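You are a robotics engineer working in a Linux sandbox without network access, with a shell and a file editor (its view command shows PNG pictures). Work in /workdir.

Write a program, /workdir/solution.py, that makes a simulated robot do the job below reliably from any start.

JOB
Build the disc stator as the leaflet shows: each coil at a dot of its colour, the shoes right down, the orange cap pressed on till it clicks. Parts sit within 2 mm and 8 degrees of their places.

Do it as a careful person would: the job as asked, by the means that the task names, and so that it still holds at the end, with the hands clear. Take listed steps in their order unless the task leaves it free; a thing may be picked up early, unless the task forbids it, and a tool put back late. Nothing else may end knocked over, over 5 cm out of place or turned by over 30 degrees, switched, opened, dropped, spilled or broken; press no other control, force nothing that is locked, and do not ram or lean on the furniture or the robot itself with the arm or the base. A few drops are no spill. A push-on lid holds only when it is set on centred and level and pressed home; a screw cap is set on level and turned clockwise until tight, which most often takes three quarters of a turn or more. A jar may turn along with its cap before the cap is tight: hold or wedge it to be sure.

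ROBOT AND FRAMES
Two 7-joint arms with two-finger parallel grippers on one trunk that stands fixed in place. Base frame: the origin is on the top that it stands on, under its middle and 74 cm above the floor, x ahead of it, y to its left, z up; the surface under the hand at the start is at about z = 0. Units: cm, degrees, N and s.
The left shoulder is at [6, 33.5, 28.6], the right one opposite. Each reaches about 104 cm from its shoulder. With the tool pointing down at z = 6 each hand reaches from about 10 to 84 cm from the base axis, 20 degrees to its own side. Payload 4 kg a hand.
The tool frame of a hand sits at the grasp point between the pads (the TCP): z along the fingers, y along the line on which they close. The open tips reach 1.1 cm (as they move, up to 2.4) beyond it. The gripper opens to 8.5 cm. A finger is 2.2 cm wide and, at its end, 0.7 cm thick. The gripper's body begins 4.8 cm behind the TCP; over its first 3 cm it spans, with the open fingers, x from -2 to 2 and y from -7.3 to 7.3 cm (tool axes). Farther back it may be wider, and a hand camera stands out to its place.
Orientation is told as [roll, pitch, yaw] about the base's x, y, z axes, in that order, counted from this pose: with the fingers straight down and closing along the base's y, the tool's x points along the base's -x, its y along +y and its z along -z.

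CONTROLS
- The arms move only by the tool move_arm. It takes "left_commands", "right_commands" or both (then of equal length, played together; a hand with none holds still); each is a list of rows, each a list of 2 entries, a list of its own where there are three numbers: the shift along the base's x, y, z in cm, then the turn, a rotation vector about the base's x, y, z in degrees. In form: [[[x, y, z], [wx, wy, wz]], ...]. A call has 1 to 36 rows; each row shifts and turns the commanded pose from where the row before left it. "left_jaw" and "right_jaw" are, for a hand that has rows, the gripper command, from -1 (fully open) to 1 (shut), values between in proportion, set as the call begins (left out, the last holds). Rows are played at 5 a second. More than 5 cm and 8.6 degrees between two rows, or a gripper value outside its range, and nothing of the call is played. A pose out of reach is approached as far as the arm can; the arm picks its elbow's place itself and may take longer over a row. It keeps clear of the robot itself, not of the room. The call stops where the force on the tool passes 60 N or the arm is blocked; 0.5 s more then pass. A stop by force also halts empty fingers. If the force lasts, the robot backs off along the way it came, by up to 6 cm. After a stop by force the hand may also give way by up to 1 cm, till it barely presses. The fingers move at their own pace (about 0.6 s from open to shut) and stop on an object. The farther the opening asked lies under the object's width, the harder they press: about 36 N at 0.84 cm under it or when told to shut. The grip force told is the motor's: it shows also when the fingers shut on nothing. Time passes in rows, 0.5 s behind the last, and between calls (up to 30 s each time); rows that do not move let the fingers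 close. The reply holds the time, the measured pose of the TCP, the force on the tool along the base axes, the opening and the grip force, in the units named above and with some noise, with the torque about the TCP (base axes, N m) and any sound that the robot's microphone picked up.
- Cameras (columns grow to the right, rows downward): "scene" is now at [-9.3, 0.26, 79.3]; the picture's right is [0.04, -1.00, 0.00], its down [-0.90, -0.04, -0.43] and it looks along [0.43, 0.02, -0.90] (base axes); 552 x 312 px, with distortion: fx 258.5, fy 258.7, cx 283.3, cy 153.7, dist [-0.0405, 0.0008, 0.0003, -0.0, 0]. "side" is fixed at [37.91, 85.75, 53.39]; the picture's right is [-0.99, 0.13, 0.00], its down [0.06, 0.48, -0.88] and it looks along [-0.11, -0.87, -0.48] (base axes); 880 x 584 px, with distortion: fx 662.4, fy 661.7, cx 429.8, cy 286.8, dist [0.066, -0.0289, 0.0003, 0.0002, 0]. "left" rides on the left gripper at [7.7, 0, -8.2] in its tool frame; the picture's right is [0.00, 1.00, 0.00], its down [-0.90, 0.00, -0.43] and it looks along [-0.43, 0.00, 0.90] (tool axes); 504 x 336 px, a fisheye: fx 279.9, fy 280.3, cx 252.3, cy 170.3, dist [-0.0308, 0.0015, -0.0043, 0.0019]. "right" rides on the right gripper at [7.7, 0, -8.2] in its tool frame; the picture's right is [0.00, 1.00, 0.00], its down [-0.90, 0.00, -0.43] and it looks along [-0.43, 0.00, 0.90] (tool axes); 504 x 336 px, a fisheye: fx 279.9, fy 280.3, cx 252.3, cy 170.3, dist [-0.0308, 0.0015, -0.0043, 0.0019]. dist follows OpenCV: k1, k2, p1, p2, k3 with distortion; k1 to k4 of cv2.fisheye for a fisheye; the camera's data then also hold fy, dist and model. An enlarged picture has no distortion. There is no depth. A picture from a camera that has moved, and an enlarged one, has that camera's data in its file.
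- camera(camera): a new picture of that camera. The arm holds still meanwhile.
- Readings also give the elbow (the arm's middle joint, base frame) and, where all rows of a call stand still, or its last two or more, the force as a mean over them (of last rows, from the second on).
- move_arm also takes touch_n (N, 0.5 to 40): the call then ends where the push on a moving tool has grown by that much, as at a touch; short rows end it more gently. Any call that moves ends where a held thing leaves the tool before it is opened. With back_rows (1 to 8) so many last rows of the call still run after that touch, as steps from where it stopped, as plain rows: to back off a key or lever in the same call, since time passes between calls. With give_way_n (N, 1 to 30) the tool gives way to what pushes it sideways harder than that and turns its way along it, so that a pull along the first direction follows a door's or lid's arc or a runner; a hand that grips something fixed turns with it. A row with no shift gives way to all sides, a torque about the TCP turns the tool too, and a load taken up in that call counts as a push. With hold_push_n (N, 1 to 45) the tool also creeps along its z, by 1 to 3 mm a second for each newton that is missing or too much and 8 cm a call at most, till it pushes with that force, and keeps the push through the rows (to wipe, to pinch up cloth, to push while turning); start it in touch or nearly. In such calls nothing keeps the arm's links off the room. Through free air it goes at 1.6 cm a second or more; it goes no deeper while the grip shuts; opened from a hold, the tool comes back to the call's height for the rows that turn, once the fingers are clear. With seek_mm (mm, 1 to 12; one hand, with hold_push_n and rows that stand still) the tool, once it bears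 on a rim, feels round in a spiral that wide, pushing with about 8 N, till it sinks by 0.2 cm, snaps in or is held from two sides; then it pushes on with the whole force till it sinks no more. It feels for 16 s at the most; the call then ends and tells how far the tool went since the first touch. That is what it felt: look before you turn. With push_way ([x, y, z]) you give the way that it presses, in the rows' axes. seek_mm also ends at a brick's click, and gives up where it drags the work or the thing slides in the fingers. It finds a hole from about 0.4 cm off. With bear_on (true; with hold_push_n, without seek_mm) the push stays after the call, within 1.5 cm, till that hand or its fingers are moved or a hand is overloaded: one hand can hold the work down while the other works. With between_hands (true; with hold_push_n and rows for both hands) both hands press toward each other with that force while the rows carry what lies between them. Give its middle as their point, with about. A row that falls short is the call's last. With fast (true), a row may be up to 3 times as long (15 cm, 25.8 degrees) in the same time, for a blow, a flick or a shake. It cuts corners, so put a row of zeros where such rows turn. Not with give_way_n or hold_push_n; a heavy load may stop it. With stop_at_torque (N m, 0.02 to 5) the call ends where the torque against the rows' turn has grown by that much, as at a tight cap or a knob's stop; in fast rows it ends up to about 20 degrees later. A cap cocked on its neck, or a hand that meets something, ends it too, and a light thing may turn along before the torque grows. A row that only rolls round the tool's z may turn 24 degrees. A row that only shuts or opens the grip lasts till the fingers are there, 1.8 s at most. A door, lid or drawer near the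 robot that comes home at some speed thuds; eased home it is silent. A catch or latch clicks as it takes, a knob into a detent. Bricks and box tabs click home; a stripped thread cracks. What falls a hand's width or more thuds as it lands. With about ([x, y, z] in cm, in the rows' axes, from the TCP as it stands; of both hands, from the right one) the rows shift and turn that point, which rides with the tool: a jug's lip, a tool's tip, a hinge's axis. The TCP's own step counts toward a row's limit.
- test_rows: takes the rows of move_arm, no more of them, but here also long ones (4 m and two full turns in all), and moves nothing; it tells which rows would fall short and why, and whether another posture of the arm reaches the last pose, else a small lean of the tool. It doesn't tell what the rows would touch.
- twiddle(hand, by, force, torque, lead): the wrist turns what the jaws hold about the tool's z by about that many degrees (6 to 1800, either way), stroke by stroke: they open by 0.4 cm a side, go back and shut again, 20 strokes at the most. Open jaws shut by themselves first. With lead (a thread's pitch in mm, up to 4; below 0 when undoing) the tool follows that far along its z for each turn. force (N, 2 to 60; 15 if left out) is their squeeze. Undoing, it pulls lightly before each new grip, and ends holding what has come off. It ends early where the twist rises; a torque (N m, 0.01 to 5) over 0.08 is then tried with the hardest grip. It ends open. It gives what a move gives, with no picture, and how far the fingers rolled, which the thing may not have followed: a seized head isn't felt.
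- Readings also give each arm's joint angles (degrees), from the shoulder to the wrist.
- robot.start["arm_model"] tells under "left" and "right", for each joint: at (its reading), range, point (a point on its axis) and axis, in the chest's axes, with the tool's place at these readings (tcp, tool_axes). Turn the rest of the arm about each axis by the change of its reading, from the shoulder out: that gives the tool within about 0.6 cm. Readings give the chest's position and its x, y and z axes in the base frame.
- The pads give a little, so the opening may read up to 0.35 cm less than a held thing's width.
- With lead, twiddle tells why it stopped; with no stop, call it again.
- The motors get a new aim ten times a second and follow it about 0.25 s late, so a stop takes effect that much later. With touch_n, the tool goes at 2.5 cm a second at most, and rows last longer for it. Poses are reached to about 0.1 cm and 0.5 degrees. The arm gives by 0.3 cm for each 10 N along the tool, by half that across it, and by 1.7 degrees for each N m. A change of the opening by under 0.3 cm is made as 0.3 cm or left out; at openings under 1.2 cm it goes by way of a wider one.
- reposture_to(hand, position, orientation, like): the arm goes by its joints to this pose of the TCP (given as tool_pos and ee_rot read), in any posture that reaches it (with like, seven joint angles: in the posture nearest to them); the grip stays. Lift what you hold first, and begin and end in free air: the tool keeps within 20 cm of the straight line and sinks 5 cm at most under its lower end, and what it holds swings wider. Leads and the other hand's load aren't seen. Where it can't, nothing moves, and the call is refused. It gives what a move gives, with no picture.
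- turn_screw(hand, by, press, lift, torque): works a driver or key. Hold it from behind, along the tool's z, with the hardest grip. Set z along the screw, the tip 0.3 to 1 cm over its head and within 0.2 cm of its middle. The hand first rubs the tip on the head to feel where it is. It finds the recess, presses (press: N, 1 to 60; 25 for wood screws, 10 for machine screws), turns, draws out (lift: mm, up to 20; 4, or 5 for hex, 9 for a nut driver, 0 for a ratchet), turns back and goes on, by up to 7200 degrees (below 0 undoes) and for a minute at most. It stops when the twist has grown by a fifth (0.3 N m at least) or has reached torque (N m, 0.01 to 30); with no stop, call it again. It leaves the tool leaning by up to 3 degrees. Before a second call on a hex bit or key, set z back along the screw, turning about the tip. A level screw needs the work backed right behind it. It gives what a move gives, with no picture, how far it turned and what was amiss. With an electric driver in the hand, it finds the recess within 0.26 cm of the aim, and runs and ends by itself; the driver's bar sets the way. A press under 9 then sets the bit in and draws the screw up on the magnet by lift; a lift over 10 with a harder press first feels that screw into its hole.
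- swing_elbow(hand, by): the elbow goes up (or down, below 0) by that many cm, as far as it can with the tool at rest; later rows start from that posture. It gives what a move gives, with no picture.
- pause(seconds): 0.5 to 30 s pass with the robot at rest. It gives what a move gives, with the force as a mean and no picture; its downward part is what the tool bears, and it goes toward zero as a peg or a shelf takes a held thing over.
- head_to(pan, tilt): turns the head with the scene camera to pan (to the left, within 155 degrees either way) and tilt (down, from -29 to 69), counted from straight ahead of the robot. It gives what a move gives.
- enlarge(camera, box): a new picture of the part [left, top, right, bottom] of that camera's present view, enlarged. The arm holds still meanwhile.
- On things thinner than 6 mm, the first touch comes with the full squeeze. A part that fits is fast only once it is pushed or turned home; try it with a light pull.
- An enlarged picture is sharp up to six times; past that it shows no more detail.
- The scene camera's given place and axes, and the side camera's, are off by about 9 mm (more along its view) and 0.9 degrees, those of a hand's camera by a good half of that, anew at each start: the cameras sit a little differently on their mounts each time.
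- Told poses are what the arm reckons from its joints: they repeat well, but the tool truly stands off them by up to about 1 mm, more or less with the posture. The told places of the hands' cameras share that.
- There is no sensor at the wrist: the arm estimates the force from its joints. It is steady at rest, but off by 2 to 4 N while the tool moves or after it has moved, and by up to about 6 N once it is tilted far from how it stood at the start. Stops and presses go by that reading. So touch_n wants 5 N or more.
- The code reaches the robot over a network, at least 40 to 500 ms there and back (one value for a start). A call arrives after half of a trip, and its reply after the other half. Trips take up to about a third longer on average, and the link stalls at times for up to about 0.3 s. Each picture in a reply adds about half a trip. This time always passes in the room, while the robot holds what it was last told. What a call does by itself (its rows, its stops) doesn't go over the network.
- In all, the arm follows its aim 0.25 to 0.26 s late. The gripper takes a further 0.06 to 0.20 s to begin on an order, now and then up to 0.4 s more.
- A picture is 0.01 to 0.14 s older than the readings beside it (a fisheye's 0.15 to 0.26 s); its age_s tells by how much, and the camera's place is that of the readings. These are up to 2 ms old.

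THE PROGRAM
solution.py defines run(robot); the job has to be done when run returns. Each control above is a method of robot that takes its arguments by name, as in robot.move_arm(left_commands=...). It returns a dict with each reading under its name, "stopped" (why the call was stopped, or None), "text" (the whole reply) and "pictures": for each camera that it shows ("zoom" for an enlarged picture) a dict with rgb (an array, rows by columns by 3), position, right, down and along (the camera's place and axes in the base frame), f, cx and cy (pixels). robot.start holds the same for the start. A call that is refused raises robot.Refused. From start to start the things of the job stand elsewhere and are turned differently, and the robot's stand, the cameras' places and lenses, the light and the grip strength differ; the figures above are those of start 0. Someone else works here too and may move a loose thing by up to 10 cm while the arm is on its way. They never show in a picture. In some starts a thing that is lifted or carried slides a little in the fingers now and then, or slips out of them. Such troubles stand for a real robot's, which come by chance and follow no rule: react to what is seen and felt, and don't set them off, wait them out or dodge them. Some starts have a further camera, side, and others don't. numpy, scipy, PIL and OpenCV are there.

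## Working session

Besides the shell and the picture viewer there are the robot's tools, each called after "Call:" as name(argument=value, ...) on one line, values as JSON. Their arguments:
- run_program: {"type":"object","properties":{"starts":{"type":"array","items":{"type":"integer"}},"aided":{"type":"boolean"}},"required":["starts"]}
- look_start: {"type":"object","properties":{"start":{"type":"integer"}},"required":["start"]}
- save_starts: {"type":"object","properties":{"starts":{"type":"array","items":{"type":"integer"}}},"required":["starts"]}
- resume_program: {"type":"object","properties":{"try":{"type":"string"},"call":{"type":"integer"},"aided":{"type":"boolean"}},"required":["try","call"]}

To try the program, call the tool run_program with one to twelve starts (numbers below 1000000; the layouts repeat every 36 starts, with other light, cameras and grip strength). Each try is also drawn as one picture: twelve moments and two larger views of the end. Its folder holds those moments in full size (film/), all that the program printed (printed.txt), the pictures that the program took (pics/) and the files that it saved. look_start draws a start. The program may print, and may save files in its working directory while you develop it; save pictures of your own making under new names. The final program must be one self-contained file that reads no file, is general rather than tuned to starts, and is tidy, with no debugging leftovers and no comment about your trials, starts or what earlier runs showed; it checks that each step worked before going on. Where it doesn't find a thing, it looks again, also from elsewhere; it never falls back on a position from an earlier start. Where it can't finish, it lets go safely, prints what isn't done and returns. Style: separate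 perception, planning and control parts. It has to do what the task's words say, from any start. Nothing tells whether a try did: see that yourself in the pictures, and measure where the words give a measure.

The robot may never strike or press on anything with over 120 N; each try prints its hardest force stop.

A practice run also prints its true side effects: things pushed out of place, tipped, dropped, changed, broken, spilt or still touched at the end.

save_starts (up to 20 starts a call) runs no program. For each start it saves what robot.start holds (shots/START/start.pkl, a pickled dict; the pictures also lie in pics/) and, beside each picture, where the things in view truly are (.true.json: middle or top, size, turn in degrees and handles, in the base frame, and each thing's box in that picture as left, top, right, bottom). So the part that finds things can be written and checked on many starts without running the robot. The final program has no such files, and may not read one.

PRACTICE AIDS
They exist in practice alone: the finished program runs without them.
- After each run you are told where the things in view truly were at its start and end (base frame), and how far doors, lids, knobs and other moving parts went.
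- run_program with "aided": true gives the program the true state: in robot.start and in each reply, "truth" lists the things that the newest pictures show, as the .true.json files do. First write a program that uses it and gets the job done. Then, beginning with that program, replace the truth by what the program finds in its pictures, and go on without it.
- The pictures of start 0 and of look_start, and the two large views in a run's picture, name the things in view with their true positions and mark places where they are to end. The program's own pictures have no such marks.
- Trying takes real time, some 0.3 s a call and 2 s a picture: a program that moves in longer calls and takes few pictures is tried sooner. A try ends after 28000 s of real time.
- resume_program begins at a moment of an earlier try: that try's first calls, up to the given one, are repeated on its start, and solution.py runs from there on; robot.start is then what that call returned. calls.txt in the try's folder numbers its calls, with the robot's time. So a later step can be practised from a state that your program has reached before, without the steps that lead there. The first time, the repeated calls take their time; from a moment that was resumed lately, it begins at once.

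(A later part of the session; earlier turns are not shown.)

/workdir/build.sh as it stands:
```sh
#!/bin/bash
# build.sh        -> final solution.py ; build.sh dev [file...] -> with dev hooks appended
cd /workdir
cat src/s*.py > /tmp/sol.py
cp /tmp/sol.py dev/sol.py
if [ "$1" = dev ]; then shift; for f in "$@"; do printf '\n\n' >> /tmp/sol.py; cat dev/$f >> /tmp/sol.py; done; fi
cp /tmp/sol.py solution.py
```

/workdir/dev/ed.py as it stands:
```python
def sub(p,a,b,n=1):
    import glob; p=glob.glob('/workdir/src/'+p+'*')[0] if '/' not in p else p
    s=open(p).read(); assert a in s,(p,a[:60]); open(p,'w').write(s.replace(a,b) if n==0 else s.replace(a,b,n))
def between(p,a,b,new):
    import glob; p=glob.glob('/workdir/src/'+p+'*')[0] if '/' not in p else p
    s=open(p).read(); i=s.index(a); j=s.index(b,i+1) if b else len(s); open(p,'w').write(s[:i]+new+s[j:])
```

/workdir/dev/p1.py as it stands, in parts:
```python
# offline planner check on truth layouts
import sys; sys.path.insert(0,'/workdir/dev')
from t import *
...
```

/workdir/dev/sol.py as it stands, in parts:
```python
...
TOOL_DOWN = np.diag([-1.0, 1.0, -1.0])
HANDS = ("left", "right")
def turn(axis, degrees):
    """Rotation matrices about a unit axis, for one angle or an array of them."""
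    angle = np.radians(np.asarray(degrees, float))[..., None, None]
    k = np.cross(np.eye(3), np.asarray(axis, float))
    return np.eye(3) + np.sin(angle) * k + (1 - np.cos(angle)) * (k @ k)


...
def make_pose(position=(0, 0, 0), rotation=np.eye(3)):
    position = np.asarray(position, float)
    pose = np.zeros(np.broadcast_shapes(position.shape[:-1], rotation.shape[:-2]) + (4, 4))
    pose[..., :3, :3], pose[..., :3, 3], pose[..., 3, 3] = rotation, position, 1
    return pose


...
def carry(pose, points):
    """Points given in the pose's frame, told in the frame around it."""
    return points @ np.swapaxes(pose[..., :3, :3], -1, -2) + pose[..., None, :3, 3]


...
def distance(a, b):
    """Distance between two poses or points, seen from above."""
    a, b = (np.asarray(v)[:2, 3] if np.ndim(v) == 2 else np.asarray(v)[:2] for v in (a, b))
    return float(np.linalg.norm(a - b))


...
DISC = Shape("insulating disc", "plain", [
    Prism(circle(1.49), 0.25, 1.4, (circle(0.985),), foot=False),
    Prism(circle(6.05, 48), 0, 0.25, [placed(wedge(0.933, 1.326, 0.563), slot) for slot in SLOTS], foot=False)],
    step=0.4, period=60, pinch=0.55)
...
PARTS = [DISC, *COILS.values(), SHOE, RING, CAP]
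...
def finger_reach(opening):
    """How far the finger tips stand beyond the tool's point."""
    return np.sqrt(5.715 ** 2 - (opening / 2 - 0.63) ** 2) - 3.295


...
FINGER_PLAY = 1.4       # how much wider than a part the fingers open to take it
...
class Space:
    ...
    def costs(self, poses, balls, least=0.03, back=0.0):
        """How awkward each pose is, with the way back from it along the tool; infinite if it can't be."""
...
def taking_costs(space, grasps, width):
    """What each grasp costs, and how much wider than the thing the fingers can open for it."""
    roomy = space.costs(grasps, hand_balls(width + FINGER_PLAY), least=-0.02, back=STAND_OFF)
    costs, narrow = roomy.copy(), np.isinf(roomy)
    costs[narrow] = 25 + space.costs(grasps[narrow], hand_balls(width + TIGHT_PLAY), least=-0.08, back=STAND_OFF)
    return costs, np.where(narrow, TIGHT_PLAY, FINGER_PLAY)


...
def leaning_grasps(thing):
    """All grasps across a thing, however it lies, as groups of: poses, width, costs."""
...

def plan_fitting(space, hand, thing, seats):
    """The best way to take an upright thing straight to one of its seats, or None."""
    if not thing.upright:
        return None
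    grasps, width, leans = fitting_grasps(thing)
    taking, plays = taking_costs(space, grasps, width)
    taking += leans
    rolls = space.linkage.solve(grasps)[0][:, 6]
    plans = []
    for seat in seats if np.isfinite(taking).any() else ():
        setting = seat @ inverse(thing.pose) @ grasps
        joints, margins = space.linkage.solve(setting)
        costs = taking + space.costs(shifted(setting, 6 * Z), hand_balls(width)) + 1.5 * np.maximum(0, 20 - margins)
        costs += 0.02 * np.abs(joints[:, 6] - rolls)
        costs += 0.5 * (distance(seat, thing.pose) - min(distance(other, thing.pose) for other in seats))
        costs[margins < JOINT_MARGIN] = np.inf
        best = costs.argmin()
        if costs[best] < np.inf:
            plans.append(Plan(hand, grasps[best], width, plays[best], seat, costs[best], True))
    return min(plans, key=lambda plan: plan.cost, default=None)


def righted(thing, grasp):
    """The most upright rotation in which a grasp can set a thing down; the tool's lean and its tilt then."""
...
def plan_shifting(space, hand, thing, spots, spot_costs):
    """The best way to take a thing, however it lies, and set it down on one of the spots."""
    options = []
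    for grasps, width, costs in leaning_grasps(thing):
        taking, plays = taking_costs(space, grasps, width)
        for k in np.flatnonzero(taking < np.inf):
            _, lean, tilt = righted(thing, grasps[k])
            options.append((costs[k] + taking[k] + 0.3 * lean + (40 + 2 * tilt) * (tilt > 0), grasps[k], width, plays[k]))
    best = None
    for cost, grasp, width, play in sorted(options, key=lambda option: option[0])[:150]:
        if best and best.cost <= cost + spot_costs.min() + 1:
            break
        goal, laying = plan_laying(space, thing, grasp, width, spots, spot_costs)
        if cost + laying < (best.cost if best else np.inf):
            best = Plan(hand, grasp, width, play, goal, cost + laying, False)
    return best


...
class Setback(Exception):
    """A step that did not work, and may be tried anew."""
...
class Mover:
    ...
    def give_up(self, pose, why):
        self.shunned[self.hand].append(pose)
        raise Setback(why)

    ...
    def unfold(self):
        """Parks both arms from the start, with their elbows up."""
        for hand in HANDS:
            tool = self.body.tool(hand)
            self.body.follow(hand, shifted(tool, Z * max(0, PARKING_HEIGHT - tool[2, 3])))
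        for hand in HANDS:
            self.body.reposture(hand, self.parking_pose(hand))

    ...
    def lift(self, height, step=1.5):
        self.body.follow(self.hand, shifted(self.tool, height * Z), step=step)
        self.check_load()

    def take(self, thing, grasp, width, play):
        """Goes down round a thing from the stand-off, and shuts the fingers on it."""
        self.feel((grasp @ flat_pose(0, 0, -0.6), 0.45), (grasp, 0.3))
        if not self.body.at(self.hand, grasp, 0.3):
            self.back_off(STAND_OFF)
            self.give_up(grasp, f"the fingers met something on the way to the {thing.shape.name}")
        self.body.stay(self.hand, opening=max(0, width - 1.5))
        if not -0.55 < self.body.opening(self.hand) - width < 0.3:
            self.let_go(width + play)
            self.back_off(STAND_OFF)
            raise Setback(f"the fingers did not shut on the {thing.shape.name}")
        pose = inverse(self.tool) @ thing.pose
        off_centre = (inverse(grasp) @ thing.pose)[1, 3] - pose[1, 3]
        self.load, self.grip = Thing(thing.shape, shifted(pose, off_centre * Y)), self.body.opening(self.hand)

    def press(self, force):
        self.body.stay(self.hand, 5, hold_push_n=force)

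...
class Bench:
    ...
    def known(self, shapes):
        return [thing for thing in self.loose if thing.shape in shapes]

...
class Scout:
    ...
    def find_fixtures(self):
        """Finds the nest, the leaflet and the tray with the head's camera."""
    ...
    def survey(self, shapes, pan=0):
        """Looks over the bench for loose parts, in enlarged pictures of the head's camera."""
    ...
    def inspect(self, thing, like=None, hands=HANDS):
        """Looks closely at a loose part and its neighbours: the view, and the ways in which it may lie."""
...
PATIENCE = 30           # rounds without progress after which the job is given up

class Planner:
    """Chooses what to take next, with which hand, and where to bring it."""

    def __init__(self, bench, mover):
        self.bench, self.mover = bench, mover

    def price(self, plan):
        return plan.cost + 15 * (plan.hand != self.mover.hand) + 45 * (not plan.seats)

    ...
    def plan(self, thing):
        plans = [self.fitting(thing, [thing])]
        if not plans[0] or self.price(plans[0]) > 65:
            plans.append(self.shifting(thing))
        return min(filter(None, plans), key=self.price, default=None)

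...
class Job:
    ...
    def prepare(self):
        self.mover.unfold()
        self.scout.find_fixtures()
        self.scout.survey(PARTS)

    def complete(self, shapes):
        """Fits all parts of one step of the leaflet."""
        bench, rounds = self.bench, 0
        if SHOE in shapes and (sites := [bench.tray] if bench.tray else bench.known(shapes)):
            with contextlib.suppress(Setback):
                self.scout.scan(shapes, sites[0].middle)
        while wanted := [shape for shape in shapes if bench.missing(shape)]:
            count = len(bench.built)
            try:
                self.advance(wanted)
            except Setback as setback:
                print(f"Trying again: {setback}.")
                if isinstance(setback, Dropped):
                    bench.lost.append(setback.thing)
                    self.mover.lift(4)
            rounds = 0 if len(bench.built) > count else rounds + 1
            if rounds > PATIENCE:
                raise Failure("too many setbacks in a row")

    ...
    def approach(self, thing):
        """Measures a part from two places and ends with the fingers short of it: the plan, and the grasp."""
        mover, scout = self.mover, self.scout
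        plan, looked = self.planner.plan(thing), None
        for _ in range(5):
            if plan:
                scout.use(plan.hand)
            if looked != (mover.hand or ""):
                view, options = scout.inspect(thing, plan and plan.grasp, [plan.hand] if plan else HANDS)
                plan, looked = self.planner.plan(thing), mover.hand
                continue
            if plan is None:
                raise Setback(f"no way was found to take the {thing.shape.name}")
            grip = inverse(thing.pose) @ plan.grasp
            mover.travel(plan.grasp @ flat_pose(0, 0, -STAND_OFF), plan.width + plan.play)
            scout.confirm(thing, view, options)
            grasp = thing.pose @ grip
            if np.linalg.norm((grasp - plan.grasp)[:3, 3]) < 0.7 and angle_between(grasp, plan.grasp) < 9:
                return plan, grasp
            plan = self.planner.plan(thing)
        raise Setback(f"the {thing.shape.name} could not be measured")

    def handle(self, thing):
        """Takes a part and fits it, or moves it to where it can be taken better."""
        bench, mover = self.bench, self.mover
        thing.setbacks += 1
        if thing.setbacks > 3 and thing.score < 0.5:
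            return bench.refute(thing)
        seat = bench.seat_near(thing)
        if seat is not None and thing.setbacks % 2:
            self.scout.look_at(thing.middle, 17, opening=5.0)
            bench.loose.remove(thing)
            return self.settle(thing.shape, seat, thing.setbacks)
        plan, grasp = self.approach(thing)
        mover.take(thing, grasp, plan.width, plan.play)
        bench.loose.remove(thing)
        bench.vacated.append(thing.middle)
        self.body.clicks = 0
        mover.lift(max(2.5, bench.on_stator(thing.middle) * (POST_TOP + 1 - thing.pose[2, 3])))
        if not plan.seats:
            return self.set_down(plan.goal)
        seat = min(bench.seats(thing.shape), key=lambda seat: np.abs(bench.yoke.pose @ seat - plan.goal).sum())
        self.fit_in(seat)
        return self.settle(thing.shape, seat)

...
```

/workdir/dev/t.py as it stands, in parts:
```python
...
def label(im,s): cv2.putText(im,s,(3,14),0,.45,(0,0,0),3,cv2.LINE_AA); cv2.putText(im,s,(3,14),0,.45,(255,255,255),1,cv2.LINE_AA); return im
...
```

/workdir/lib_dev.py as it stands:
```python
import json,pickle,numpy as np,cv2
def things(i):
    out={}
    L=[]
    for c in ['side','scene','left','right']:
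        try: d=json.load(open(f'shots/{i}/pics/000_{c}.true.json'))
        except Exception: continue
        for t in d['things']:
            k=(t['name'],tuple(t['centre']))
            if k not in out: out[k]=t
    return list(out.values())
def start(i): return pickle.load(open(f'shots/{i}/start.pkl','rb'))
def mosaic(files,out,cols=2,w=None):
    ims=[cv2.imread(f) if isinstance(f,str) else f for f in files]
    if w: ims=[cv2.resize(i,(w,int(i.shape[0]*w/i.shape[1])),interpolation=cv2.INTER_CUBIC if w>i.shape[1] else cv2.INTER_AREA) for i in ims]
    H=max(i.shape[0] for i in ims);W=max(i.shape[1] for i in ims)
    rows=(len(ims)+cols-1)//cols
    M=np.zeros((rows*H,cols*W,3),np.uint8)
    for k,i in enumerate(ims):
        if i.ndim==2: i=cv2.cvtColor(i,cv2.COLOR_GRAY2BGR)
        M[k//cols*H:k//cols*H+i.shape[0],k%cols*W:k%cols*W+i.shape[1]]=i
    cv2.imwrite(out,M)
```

```bash
cd /workdir && cp -r src bak/src_e && cat > /tmp/e5.py <<'E'
import sys; sys.path.insert(0,'/workdir/dev')
from ed import *
sub('s4','''def plan_fitting(space, hand, thing, seats):''','''def rough_grasps(thing):
    """The same for grasps across its whole breadth, which may turn it, but find room more often."""
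    corners = carry(thing.pose, thing.shape.corners)
    low, high = corners[:, 2].min(), corners[:, 2].max()
    sides, leans, shares = np.transpose(list(itertools.product((90, 270), range(-42, 43, 14), (0.15, 0.35, 0.6))))
    for yaw in range(0, 180, 20):
        way = turn(Z, yaw) @ X
        across = (corners - thing.middle) @ way
        width, middle = np.ptp(across), thing.middle + way * (across.max() + across.min()) / 2
        rotations = turn(Z, yaw + sides) @ turn(Y, leans) @ TOOL_DOWN
        depths = np.minimum(middle[2] - low - shares * (high - low) - 0.8 * np.abs(rotations[:, 2, 0]), 1.0)
        if width + FINGER_PLAY < 8.5:
            poses = make_pose(middle + (depths - finger_reach(width))[:, None] * rotations[:, :, 2], rotations)
            yield poses, width, 80 + 5 * width + 0.4 * np.abs(leans) - 30 * depths


def plan_fitting(space, hand, thing, seats):''')
sub('s4','''    for grasps, width, costs in leaning_grasps(thing):
        taking, plays = taking_costs(space, grasps, width)
        for k in np.flatnonzero(taking < np.inf):
            _, lean, tilt = righted(thing, grasps[k])
            options.append((costs[k] + taking[k] + 0.3 * lean + (40 + 2 * tilt) * (tilt > 0), grasps[k], width, plays[k]))
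''','''    for grasps, width, costs in itertools.chain(leaning_grasps(thing), rough_grasps(thing)):
        if sum(option[0] < costs.min() for option in options) > 20:
            continue
        taking, plays = taking_costs(space, grasps, width)
        for k in np.flatnonzero(taking < np.inf):
            _, lean, tilt = righted(thing, grasps[k])
            cost = costs[k] + taking[k] + 0.3 * lean + (40 + 2 * tilt) * (tilt > 0)
            options.append((cost, grasps[k], width, plays[k]))
''')
sub('s5','''            raise Setback(f"the fingers did not shut on the {thing.shape.name}")
''','''            self.give_up(grasp, f"the fingers did not shut on the {thing.shape.name}")
''')
sub('s5','''    def press(self, force):''','''    def pull_out(self, height):
        """Lifts what was just taken; a grasp that fails to do so is not chosen again."""
        grasp = self.tool
        try:
            self.lift(height)
        except Dropped:
            self.shunned[self.hand].append(grasp)
            raise

    def forgive(self):
        self.shunned = {hand: [] for hand in HANDS}

    def press(self, force):''')
sub('s8','''        mover.lift(max(2.5, bench.on_stator''','''        mover.pull_out(max(2.5, bench.on_stator''')
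sub('s8','''            rounds = 0 if len(bench.built) > count else rounds + 1
            if rounds > PATIENCE:
''','''            rounds += 1
            if len(bench.built) > count:
                self.mover.forgive()
                rounds = 0
            elif rounds > PATIENCE:
''')
sub('s8','''        self.mover.unfold()
        self.scout.find_fixtures()
        self.scout.survey(PARTS)
''','''        """Gets the arms out of the way, looks round, and calibrates both hands' cameras on the bare yoke."""
        scout, linkages = self.scout, self.body.linkages
        for step in (self.mover.unfold, scout.find_fixtures, partial(scout.survey, PARTS)):
            persist(step)
        first = (self.bench.known([DISC]) or [self.bench.yoke])[0].middle
        for hand in sorted(HANDS, key=lambda hand: -distance(linkages[hand].shoulder, first)):
            with contextlib.suppress(Setback):
                persist(partial(scout.use, hand))
''')
sub('s8','''class Planner:''','''def persist(step, times=3):
    """Does a step, and does it again after a setback."""
    for _ in range(times - 1):
        with contextlib.suppress(Setback):
            return step()
    return step()


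class Planner:''')
sub('s8','''                view, options = scout.inspect(thing, plan and plan.grasp, [plan.hand] if plan else HANDS)
''','''                like = plan and make_pose(rotation=turn(Z, 70 * (thing.setbacks - 1))) @ plan.grasp
                view, options = scout.inspect(thing, like, [plan.hand] if plan else HANDS)
''')
E
python3 /tmp/e5.py && ./build.sh dev hook.py && python3 dev/p1.py 12 26 2 2>&1 | cut -c1-230
```

```text
12 [29. 22.] lrrrrr<r yell 9,4 l35 c51>rll<l pole 31,44 l21 c31>r<l pole 24,61 l42 c165>r<r pole 25,50 l28 c38>r<r pole 25,44 l21 c32>rrr 6s
26 [53. -6.] llrr<r blue 94,-8 l42 c61>r<r red  79,4 l21 c36>r<r yell 78,-8 l14 c24>rrrrrl<l pole 24,-16 l0 c32>lr<r lock 73,5 l14 c22>r 5s
2 [24. 17.] lrrrr<r red  11,5 l21 c52>r<l blue 20,-9 l0 c16>rl<l pole 26,44 l28 c37>r<r pole 26,39 l14 c22>r<l pole 11,53 l35 c32>r<r pole 20,44 l21 c44>r<r pole 20,39 l7 c32>r<l conn 13,-20 l7 c31>rr 7s
```

Call:
run_program(starts=[2,5,20,26,29,31], aided=true)

```text
start 2: the program ran to its end; ended at 909 s after 386 calls; force stops 0; side effects: none; picture: runs/015_start2/film.png
truly, at the start (base frame, cm): insulating disc middle [35.0, 33.5, 0.7], turned -73.0 degrees; red coil middle [11.2, 5.0, 1.1], turned -111.0 degrees; pole shoe middle [35.3, 53.7, 0.9], turned -134.0 degrees; yellow coil middle [19.5, 0.0, 1.1], turned -64.0 degrees; pole shoe middle [25.6, 44.5, 1.3], turned 0.0 degrees; blue coil middle [19.5, -8.7, 1.1], turned 15.0 degrees; pole shoe middle [25.6, 39.0, 1.3], turned 0.0 degrees; red coil middle [36.4, -13.0, 1.1], turned -140.0 degrees; pole shoe middle [10.9, 53.0, 0.9], turned -137.0 degrees; yellow coil middle [26.3, -12.4, 1.1], turned 43.0 degrees; pole shoe middle [19.6, 44.5, 1.3],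 turned 0.0 degrees; blue coil middle [37.6, 1.5, 1.1], turned 79.0 degrees; pole shoe middle [19.6, 39.0, 1.3], turned 0.0 degrees; connection ring middle [12.9, -20.1, 0.7], turned 131.0 degrees; lock cap middle [51.9, -5.4, 0.8], turned -111.0 degrees; toothed stator yoke middle [24.2, 17.0, 3.0], turned -90.0 degrees
truly, at the end (base frame, cm): insulating disc middle [24.1, 17.1, 2.1], turned -90.0 degrees; red coil middle [24.1, 21.3, 2.8], turned 90.0 degrees; pole shoe middle [27.7, 15.0, 3.7], turned -30.0 degrees; yellow coil middle [27.7, 15.0, 2.8], turned -30.0 degrees; pole shoe middle [24.1, 21.3, 3.7], turned 90.0 degrees; blue coil middle [20.4, 15.0, 2.8], turned -150.0 degrees; pole shoe middle [24.1, 12.9, 3.7], turned -90.0 degrees; red coil middle [24.1, 12.9, 2.8], turned -91.0 degrees; pole shoe middle [20.5, 15.1, 3.7], turned -150.0 degrees; yellow coil middle [20.5, 19.2, 2.8], turned 150.0 degrees; pole shoe middle [20.5, 19.2, 3.7], turned 150.0 degrees; blue coil middle [27.8, 19.2, 2.8], turned 30.0 degrees; pole shoe middle [27.7, 19.2, 3.7], turned 30.0 degrees; connection ring middle [24.0, 17.1, 3.5], turned -179.0 degrees; lock cap middle [24.1, 17.1, 4.9], turned -81.0 degrees
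908 The stator is built.

start 5: the program ran to its end; ended at 1183 s after 486 calls; force stops 0; side effects: none; picture: runs/015_start5/film.png
truly, at the start (base frame, cm): insulating disc middle [41.6, 38.3, 0.7], turned -75.0 degrees; red coil middle [14.7, 17.8, 1.1], turned 37.0 degrees; pole shoe middle [30.6, 55.0, 1.3], turned 0.0 degrees; yellow coil middle [24.7, 1.7, 1.1], turned 110.0 degrees; pole shoe middle [30.6, 49.5, 1.3], turned 0.0 degrees; blue coil middle [18.4, -8.0, 1.1], turned 140.0 degrees; pole shoe middle [30.6, 44.0, 1.3], turned 0.0 degrees; red coil middle [26.7, -6.7, 1.1], turned -94.0 degrees; pole shoe middle [25.4, 59.1, 1.3], turned 75.0 degrees; yellow coil middle [20.7, -16.5, 1.1], turned -151.0 degrees; pole shoe middle [24.6, 49.5, 1.3], turned 0.0 degrees; blue coil middle [44.1, 10.1, 1.1], turned -5.0 degrees; pole shoe middle [24.6, 44.0, 1.3], turned 0.0 degrees; connection ring middle [27.8, -13.9, 0.7], turned -171.0 degrees; lock cap middle [48.9, -3.1, 0.8], turned 155.0 degrees; toothed stator yoke middle [29.2, 22.0, 3.0], turned -90.0 degrees
truly, at the end (base frame, cm): insulating disc middle [29.3, 22.0, 2.1], turned -90.0 degrees; red coil middle [29.2, 26.2, 2.8], turned 90.0 degrees; pole shoe middle [32.9, 19.9, 3.7], turned -31.0 degrees; yellow coil middle [25.6, 24.1, 2.8], turned 150.0 degrees; pole shoe middle [32.9, 24.1, 3.7], turned 30.0 degrees; blue coil middle [32.9, 24.1, 2.8], turned 29.0 degrees; pole shoe middle [25.6, 19.9, 3.7], turned -150.0 degrees; red coil middle [29.3, 17.8, 2.8], turned -90.0 degrees; pole shoe middle [29.2, 26.2, 3.7], turned 90.0 degrees; yellow coil middle [32.9, 19.9, 2.8], turned -29.0 degrees; pole shoe middle [29.3, 17.8, 3.7], turned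 -91.0 degrees; blue coil middle [25.6, 19.9, 2.8], turned -150.0 degrees; pole shoe middle [25.6, 24.1, 3.7], turned 150.0 degrees; connection ring middle [29.3, 22.0, 3.5], turned -131.0 degrees; lock cap middle [29.3, 22.0, 4.9], turned -161.0 degrees
151 Trying again: the fingers did not shut on the blue coil.
212 Trying again: the red coil slipped out of the fingers.
287 Trying again: the blue coil is not where it was.
477 Trying again: the pole shoe does not go in.
653 Trying again: the pole shoe slipped out of the fingers.
727 Trying again: the pole shoe slipped out of the fingers.
785 Trying again: the pole shoe slipped out of the fingers.
1062 Trying again: the connection ring slipped out of the fingers.
1134 Trying again: the lock cap slipped out of the fingers.
1183 The stator is built.

start 20: the program ran to its end; ended at 1131 s after 457 calls; force stops 0; side effects: none; picture: runs/015_start20/film.png
truly, at the start (base frame, cm): insulating disc middle [35.0, 33.5, 0.7], turned -73.0 degrees; red coil middle [19.9, -9.1, 1.1], turned 74.0 degrees; pole shoe middle [25.6, 50.0, 1.3], turned 0.0 degrees; yellow coil middle [13.9, 0.9, 1.1], turned -99.0 degrees; pole shoe middle [25.6, 44.5, 1.3], turned 0.0 degrees; blue coil middle [13.3, -11.8, 1.1], turned 65.0 degrees; pole shoe middle [25.6, 39.0, 1.3], turned 0.0 degrees; red coil middle [29.7, -11.0, 1.1], turned -25.0 degrees; pole shoe middle [18.3, 56.3, 0.9], turned -84.0 degrees; yellow coil middle [20.9, -17.4, 1.1], turned -142.0 degrees; pole shoe middle [19.6, 44.5, 1.3], turned 0.0 degrees; blue coil middle [24.2, -3.1, 1.1], turned -10.0 degrees; pole shoe middle [19.6, 39.0, 1.3], turned 0.0 degrees; connection ring middle [34.6, -3.4, 0.7], turned 118.0 degrees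; lock cap middle [41.0, -12.0, 0.8], turned 122.0 degrees; leaflet middle [56.7, 17.6, 13.3], turned -92.0 degrees
truly, at the end (base frame, cm): insulating disc middle [24.1, 16.9, 2.1], turned -90.0 degrees; red coil middle [24.1, 12.7, 2.8], turned -90.0 degrees; pole shoe middle [24.2, 12.7, 3.7], turned -90.0 degrees; yellow coil middle [27.8, 14.8, 2.8], turned -30.0 degrees; pole shoe middle [27.8, 14.8, 3.7], turned -29.0 degrees; blue coil middle [20.5, 14.8, 2.8], turned -151.0 degrees; pole shoe middle [24.1, 21.1, 3.7], turned 89.0 degrees; red coil middle [24.1, 21.1, 2.8], turned 89.0 degrees; pole shoe middle [20.5, 19.0, 3.7], turned 149.0 degrees; yellow coil middle [20.5, 19.0, 2.8], turned 150.0 degrees; pole shoe middle [20.5, 14.8, 3.7], turned -150.0 degrees; blue coil middle [27.8, 19.0, 2.8], turned 30.0 degrees; pole shoe middle [27.8, 19.0, 3.7], turned 29.0 degrees; connection ring middle [24.1, 16.9, 3.5], turned 150.0 degrees; lock cap middle [24.1, 16.9, 4.9], turned 152.0 degrees
162 Trying again: the yellow coil slipped out of the fingers.
1131 The stator is built.

start 26: the program ran to its end; ended at 912 s after 373 calls; force stops 0; side effects: none; picture: runs/015_start26/film.png
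truly, at the start (base frame, cm): insulating disc middle [33.6, 8.0, 0.7], turned 8.0 degrees; red coil middle [61.0, -24.0, 1.1], turned 15.0 degrees; pole shoe middle [15.8, 4.2, 0.9], turned 158.0 degrees; yellow coil middle [67.6, -7.8, 1.1], turned 121.0 degrees; pole shoe middle [25.5, -4.4, 1.3], turned 90.0 degrees; blue coil middle [93.9, -8.3, 1.1], turned -5.0 degrees; pole shoe middle [31.0, -4.4, 1.3], turned 90.0 degrees; red coil middle [79.2, 3.7, 1.1], turned 175.0 degrees; pole shoe middle [19.7, -24.5, 0.9], turned 71.0 degrees; yellow coil middle [77.8, -8.3, 1.1], turned -49.0 degrees; pole shoe middle [24.2, -15.9, 0.9], turned -73.0 degrees; blue coil middle [65.5, 10.6, 1.1], turned 104.0 degrees; pole shoe middle [31.0, -10.4, 1.3], turned 90.0 degrees; connection ring middle [71.1, -16.9, 0.7], turned 147.0 degrees; lock cap middle [72.6, 4.8, 0.8], turned 123.0 degrees; leaflet middle [57.5, 26.2, 13.3], turned 0.0 degrees
truly, at the end (base frame, cm): insulating disc middle [52.9, -6.0, 2.1], turned 0.0 degrees; red coil middle [57.1, -5.9, 2.8], turned 0.0 degrees; pole shoe middle [57.1, -6.0, 3.7], turned 0.0 degrees; yellow coil middle [55.0, -2.3, 2.8], turned 59.0 degrees; pole shoe middle [48.7, -5.9, 3.7], turned 180.0 degrees; blue coil middle [55.0, -9.6, 2.8], turned -60.0 degrees; pole shoe middle [50.8, -2.3, 3.7], turned 120.0 degrees; red coil middle [48.7, -5.9, 2.8], turned -180.0 degrees; pole shoe middle [50.8, -9.6, 3.7], turned -120.0 degrees; yellow coil middle [50.8, -9.6, 2.8], turned -121.0 degrees; pole shoe middle [55.0, -9.6, 3.7], turned -59.0 degrees; blue coil middle [50.8, -2.3, 2.8], turned 119.0 degrees; pole shoe middle [55.0, -2.3, 3.7], turned 59.0 degrees; connection ring middle [52.9, -5.9, 3.5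], turned 142.0 degrees; lock cap middle [52.9, -5.9, 4.9], turned 163.0 degrees
568 Trying again: the pole shoe is not where it was.
618 Trying again: the pole shoe does not lie as it seemed to.
653 Trying again: the pole shoe does not lie as it seemed to.
681 Trying again: the pole shoe does not lie as it seemed to.
720 Trying again: the pole shoe does not lie as it seemed to.
912 The stator is built.

start 29: the program ran to its end; ended at 967 s after 401 calls; force stops 0; side effects: none; picture: runs/015_start29/film.png
truly, at the start (base frame, cm): insulating disc middle [40.6, 28.7, 0.7], turned -77.0 degrees; red coil middle [12.4, 6.2, 1.1], turned 62.0 degrees; pole shoe middle [29.0, 50.5, 0.9], turned 54.0 degrees; yellow coil middle [23.5, -2.2, 1.1], turned 86.0 degrees; pole shoe middle [30.6, 39.5, 1.3], turned 0.0 degrees; blue coil middle [24.7, -9.8, 1.1], turned 89.0 degrees; pole shoe middle [30.6, 34.0, 1.3], turned 0.0 degrees; red coil middle [40.3, -4.9, 1.1], turned 23.0 degrees; pole shoe middle [14.6, 39.1, 0.9], turned 177.0 degrees; yellow coil middle [32.8, -23.2, 1.1], turned 96.0 degrees; pole shoe middle [24.6, 39.5, 1.3], turned 0.0 degrees; blue coil middle [32.4, -2.5, 1.1], turned 38.0 degrees; pole shoe middle [24.6, 34.0, 1.3], turned 0.0 degrees; connection ring middle [42.6, -21.6, 0.7], turned 114.0 degrees; lock cap middle [57.1, -6.2, 0.8], turned -100.0 degrees; toothed stator yoke middle [29.2, 12.0, 3.0], turned -90.0 degrees
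truly, at the end (base frame, cm): insulating disc middle [29.3, 11.8, 2.1], turned -88.0 degrees; red coil middle [29.2, 16.1, 2.8], turned 92.0 degrees; pole shoe middle [25.5, 13.9, 3.7], turned 152.0 degrees; yellow coil middle [32.9, 9.9, 2.8], turned -29.0 degrees; pole shoe middle [29.4, 7.7, 3.7], turned -88.0 degrees; blue coil middle [25.7, 9.7, 2.8], turned -148.0 degrees; pole shoe middle [32.9, 14.1, 3.7], turned 32.0 degrees; red coil middle [29.4, 7.7, 2.8], turned -89.0 degrees; pole shoe middle [25.7, 9.7, 3.7], turned -148.0 degrees; yellow coil middle [25.6, 13.9, 2.8], turned 152.0 degrees; pole shoe middle [33.0, 9.9, 3.7], turned -28.0 degrees; blue coil middle [32.8, 14.1, 2.8], turned 32.0 degrees; pole shoe middle [29.1, 16.1, 3.7], turned 92.0 degrees; connection ring middle [29.2, 11.9, 3.5], turned 145.0 degrees; lock cap middle [29.3, 11.9, 4.9], turned -69.0 degrees
156 Trying again: the fingers did not shut on the yellow coil.
284 Trying again: the yellow coil is not where it was.
698 Trying again: the pole shoe does not go in.
740 Trying again: the pole shoe is not where it was.
967 The stator is built.

start 31: the program ran to its end; ended at 910 s after 406 calls; force stops 0; side effects: none; picture: runs/015_start31/film.png
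truly, at the start (base frame, cm): insulating disc middle [31.6, 27.2, 0.7], turned -91.0 degrees; red coil middle [7.8, -8.3, 1.1], turned 78.0 degrees; pole shoe middle [20.6, 45.0, 1.3], turned 0.0 degrees; yellow coil middle [15.0, -1.3, 1.1], turned 170.0 degrees; pole shoe middle [20.6, 39.5, 1.3], turned 0.0 degrees; blue coil middle [7.9, -22.9, 1.1], turned -140.0 degrees; pole shoe middle [20.6, 34.0, 1.3], turned 0.0 degrees; red coil middle [20.8, -9.0, 1.1], turned -105.0 degrees; pole shoe middle [14.6, 45.0, 1.3], turned 0.0 degrees; yellow coil middle [16.8, -18.7, 1.1], turned -66.0 degrees; pole shoe middle [14.6, 39.5, 1.3], turned 0.0 degrees; blue coil middle [34.4, 8.2, 1.1], turned -56.0 degrees; pole shoe middle [14.6, 34.0, 1.3], turned 0.0 degrees; connection ring middle [31.3, -20.2, 0.7], turned -160.0 degrees; lock cap middle [30.8, -1.1, 0.8], turned -27.0 degrees; leaflet middle [51.3, 7.7, 13.3], turned -90.0 degrees
truly, at the end (base frame, cm): insulating disc middle [19.1, 12.1, 2.1], turned -90.0 degrees; red coil middle [19.1, 16.3, 2.8], turned 90.0 degrees; pole shoe middle [19.1, 16.3, 3.7], turned 90.0 degrees; yellow coil middle [15.4, 14.2, 2.8], turned 150.0 degrees; pole shoe middle [22.7, 10.0, 3.7], turned -30.0 degrees; blue coil middle [15.4, 10.0, 2.8], turned -151.0 degrees; pole shoe middle [22.7, 14.2, 3.7], turned 30.0 degrees; red coil middle [19.1, 7.9, 2.8], turned -90.0 degrees; pole shoe middle [15.4, 9.9, 3.7], turned -150.0 degrees; yellow coil middle [22.7, 9.9, 2.8], turned -30.0 degrees; pole shoe middle [15.4, 14.2, 3.7], turned 150.0 degrees; blue coil middle [22.7, 14.2, 2.8], turned 30.0 degrees; pole shoe middle [19.1, 7.8, 3.7], turned -90.0 degrees; connection ring middle [19.0, 12.1, 3.5], turned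 -109.0 degrees; lock cap middle [19.1, 12.1, 4.9], turned 3.0 degrees
330 Trying again: the blue coil slipped out of the fingers.
344 Trying again: the yellow coil does not lie as it seemed to.
405 Trying again: the yellow coil is not where it was.
657 Trying again: the fingers did not shut on the pole shoe.
910 The stator is built.
```

```bash
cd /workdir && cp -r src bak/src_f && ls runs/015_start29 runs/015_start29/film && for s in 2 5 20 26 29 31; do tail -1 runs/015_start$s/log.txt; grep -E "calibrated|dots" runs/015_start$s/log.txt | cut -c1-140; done
```

```text
runs/015_start29:
calls.txt
film
film.png
log.pkl
log.txt
pics
printed.txt
solution.py
states.txt

runs/015_start29/film:
00_0s.png
01_27s.png
02_54s.png
03_102s.png
04_158s.png
05_234s.png
06_294s.png
07_413s.png
08_571s.png
09_750s.png
10_832s.png
11_967s.png
 908.5 1525 END calls 386 real 1526 cpu 174
  91.3  175 calibrated [-0.41, -0.48, 0.43] [0.07, 0.3, 0.08] [24.19, 17.01, 0.0] yaw 30.03
  91.3  175 dots ('blue', 'red', 'yellow', 'blue', 'red', 'yellow')
 118.0  204 calibrated [-0.27, -0.28, 0.63] [-0.26, 0.34, 0.0] [24.25, 16.92, 0.0] yaw 30.29
1183.2 2256 END calls 486 real 2257 cpu 327
  72.2  135 calibrated [0.23, 0.15, -0.65] [-0.01, -0.04, 0.04] [29.1, 22.06, 0.0] yaw 30.12
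  72.2  135 dots ('blue', 'red', 'yellow', 'blue', 'red', 'yellow')
  97.5  164 calibrated [0.22, -0.23, -0.09] [0.21, 0.26, 0.25] [29.17, 21.92, 0.0] yaw 30.12
1130.8 2104 END calls 457 real 2105 cpu 193
  92.3  180 calibrated [0.35, 0.4, -0.29] [0.21, 0.07, -0.09] [24.12, 16.93, 0.0] yaw 29.71
  92.3  180 dots ('blue', 'red', 'yellow', 'blue', 'red', 'yellow')
 119.9  211 calibrated [-0.17, 0.33, 0.16] [-0.11, -0.06, -0.24] [24.26, 16.88, 0.0] yaw 29.76
 911.9 1702 END calls 373 real 1703 cpu 264
  67.3  130 calibrated [0.21, -0.1, 0.33] [0.28, 0.07, 0.01] [52.97, -5.84, 0.0] yaw 60.02
  67.3  130 dots ('yellow', 'blue', 'red', 'yellow', 'blue', 'red')
  93.8  159 calibrated [0.85, 0.2, -0.66] [-0.16, 0.57, -0.1] [52.92, -5.86, 0.0] yaw 59.99
 967.2 2010 END calls 401 real 2012 cpu 215
  89.4  174 calibrated [-0.03, 0.19, -0.27] [0.01, -0.03, -0.0] [29.27, 11.91, 0.0] yaw 29.91
  89.4  174 dots ('blue', 'red', 'yellow', 'blue', 'red', 'yellow')
 116.0  204 calibrated [-0.03, -0.22, 0.17] [0.02, 0.3, 0.04] [29.25, 12.04, 0.0] yaw 30.37
 910.3 1779 END calls 406 real 1780 cpu 193
  86.8  168 calibrated [0.41, -0.15, -0.23] [0.2, 0.05, 0.07] [19.23, 12.03, 0.0] yaw 29.94
  86.8  168 dots ('blue', 'red', 'yellow', 'blue', 'red', 'yellow')
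 112.8  199 calibrated [-0.12, 0.01, 0.62] [-0.25, 0.11, 0.16] [19.15, 12.06, 0.0] yaw 30.20
```

View /workdir/runs/015_start29/film.png

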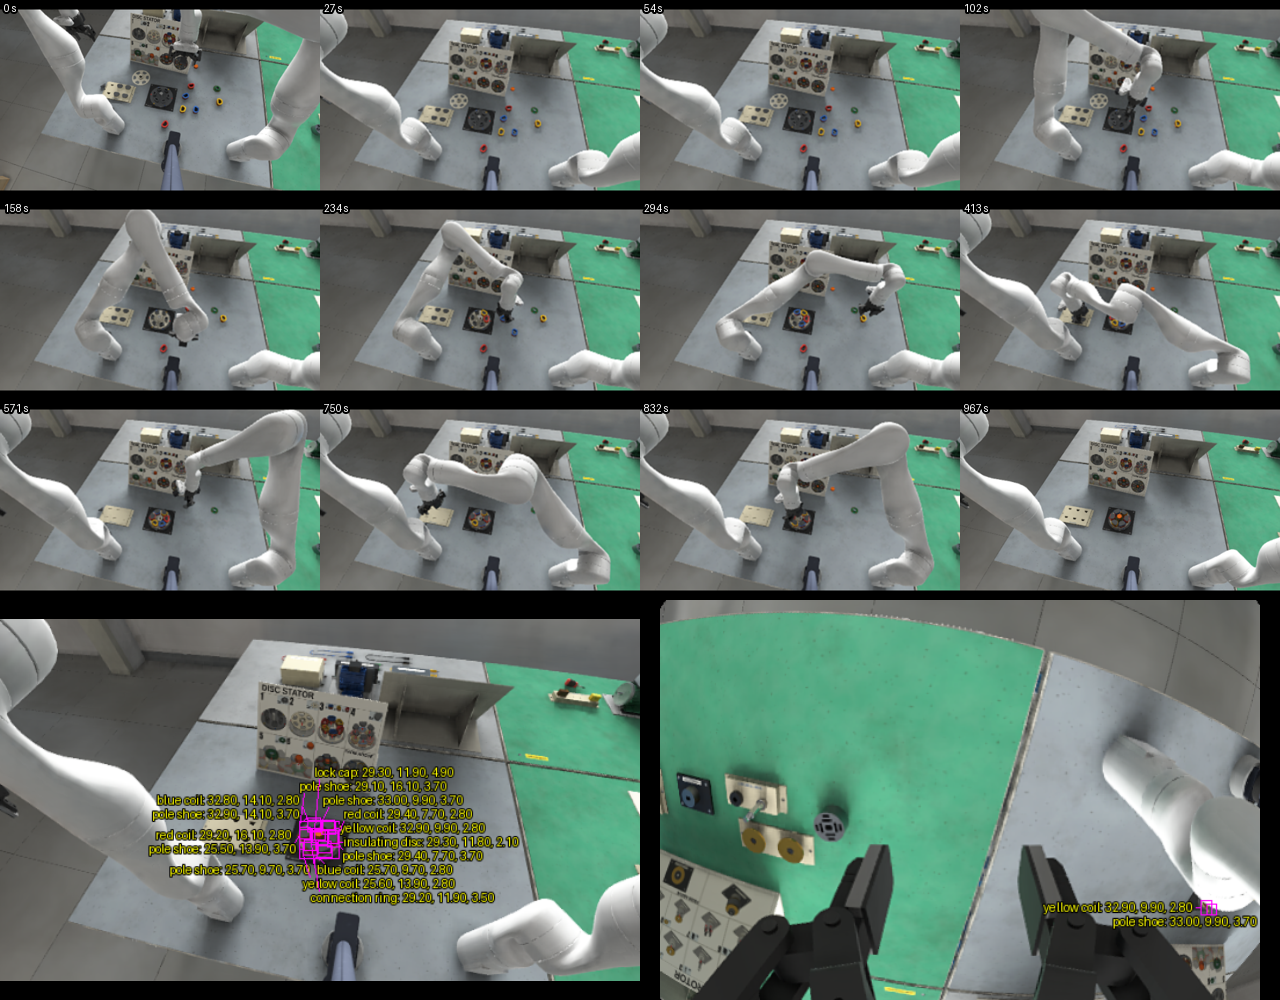

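```bash
cd /workdir && cat > dev/ends.py <<'E'
# ends.py RUN : last picture of each start
import sys; sys.path.insert(0,'/workdir/dev')
from t import *
ims=[]
for d in sorted(glob.glob(f'/workdir/runs/{sys.argv[1]}_*')):
    f=sorted(glob.glob(d+'/pics/*.png'))[-1]; im=cv2.imread(f); im=np.clip(im*(200/np.percentile(im,95)),0,255).astype('u1')
    ims.append(label(cv2.resize(im,(400,400*im.shape[0]//im.shape[1])),d.split('_')[-1]))
mosaic(ims,'/tmp/m.png',3 if len(ims)<7 else 4,400 if len(ims)<7 else 330)
E
python3 dev/ends.py 015; cat dev/lg.sh; dev/lg.sh 015_start5 135 152 170 | cut -c1-190
```

```text
#!/bin/bash
# lg.sh RUN FROM TO [all] : log lines between sim times
f=$(ls -d /workdir/runs/$1* | tail -1)/log.txt
if [ -n "$4" ]; then awk -v a=$2 -v b=$3 '$1>=a && $1<=b' $f | cut -c1-${4} | awk '{$2="";print}'; else awk -v a=$2 -v b=$3 '$1>=a && $1<=b' $f | grep -v '   #\| known ' | cut -c1-165 | awk '{$2="";print}'; fi
138.6  #48 move_arm r 28 [44.66, 15.67, 10.12] F [1.0, 1.0, 0.0] o 8.52 q3 30 q7 -145
138.6  inspected 57 blue coil [44.07, 10.14, 0.0] yaw -4.3 tilt 0.0 s 0.91 [(0.91, 0)]
138.6  plan ('right', 'seat', [32.8, 24.0, 1.8], 'lean 0', 'w 3.24 cost 0')
144.9  #50 move_arm r 25 {'right_jaw': -0.09} [44.13, 10.04, 7.48] F [2.0, 1.0, 1.0] o 4.6 q3 -17 q7 26
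144.9  confirmed blue coil [43.99, 10.03, 0.0] yaw -4.8 tilt 0.0 s 0.87
147.8  #52 move_arm r 10 {'touch_n': 7.0} [43.94, 10.07, 3.65] F [0.0, 1.0, 2.0] o 4.6 q3 -16 q7 25
149.1  #53 move_arm r 1 {'right_jaw': 0.59} [43.95, 10.07, 3.64] F [0.0, 1.0, 2.0] o 1.72 q3 -16 q7 25
150.1  #54 move_arm r 1 {'right_jaw': -0.09} [43.95, 10.07, 3.64] F [0.0, 1.0, 2.0] o 4.6 q3 -16 q7 25
151.3  #55 move_arm r 3 [43.95, 10.06, 7.64] F [0.0, 0.0, -0.0] o 4.6 q3 -17 q7 26
151.3  PRINT Trying again: the fingers did not shut on the blue coil.
151.3  HANDLE red coil [14.24, 17.69, 0.0] yaw 37.1 tilt 0.0 s 0.86 after call 55
151.3  plan ('right', 'seat', [29.2, 26.1, 1.8], 'lean 0', 'w 3.24 cost 2')
```

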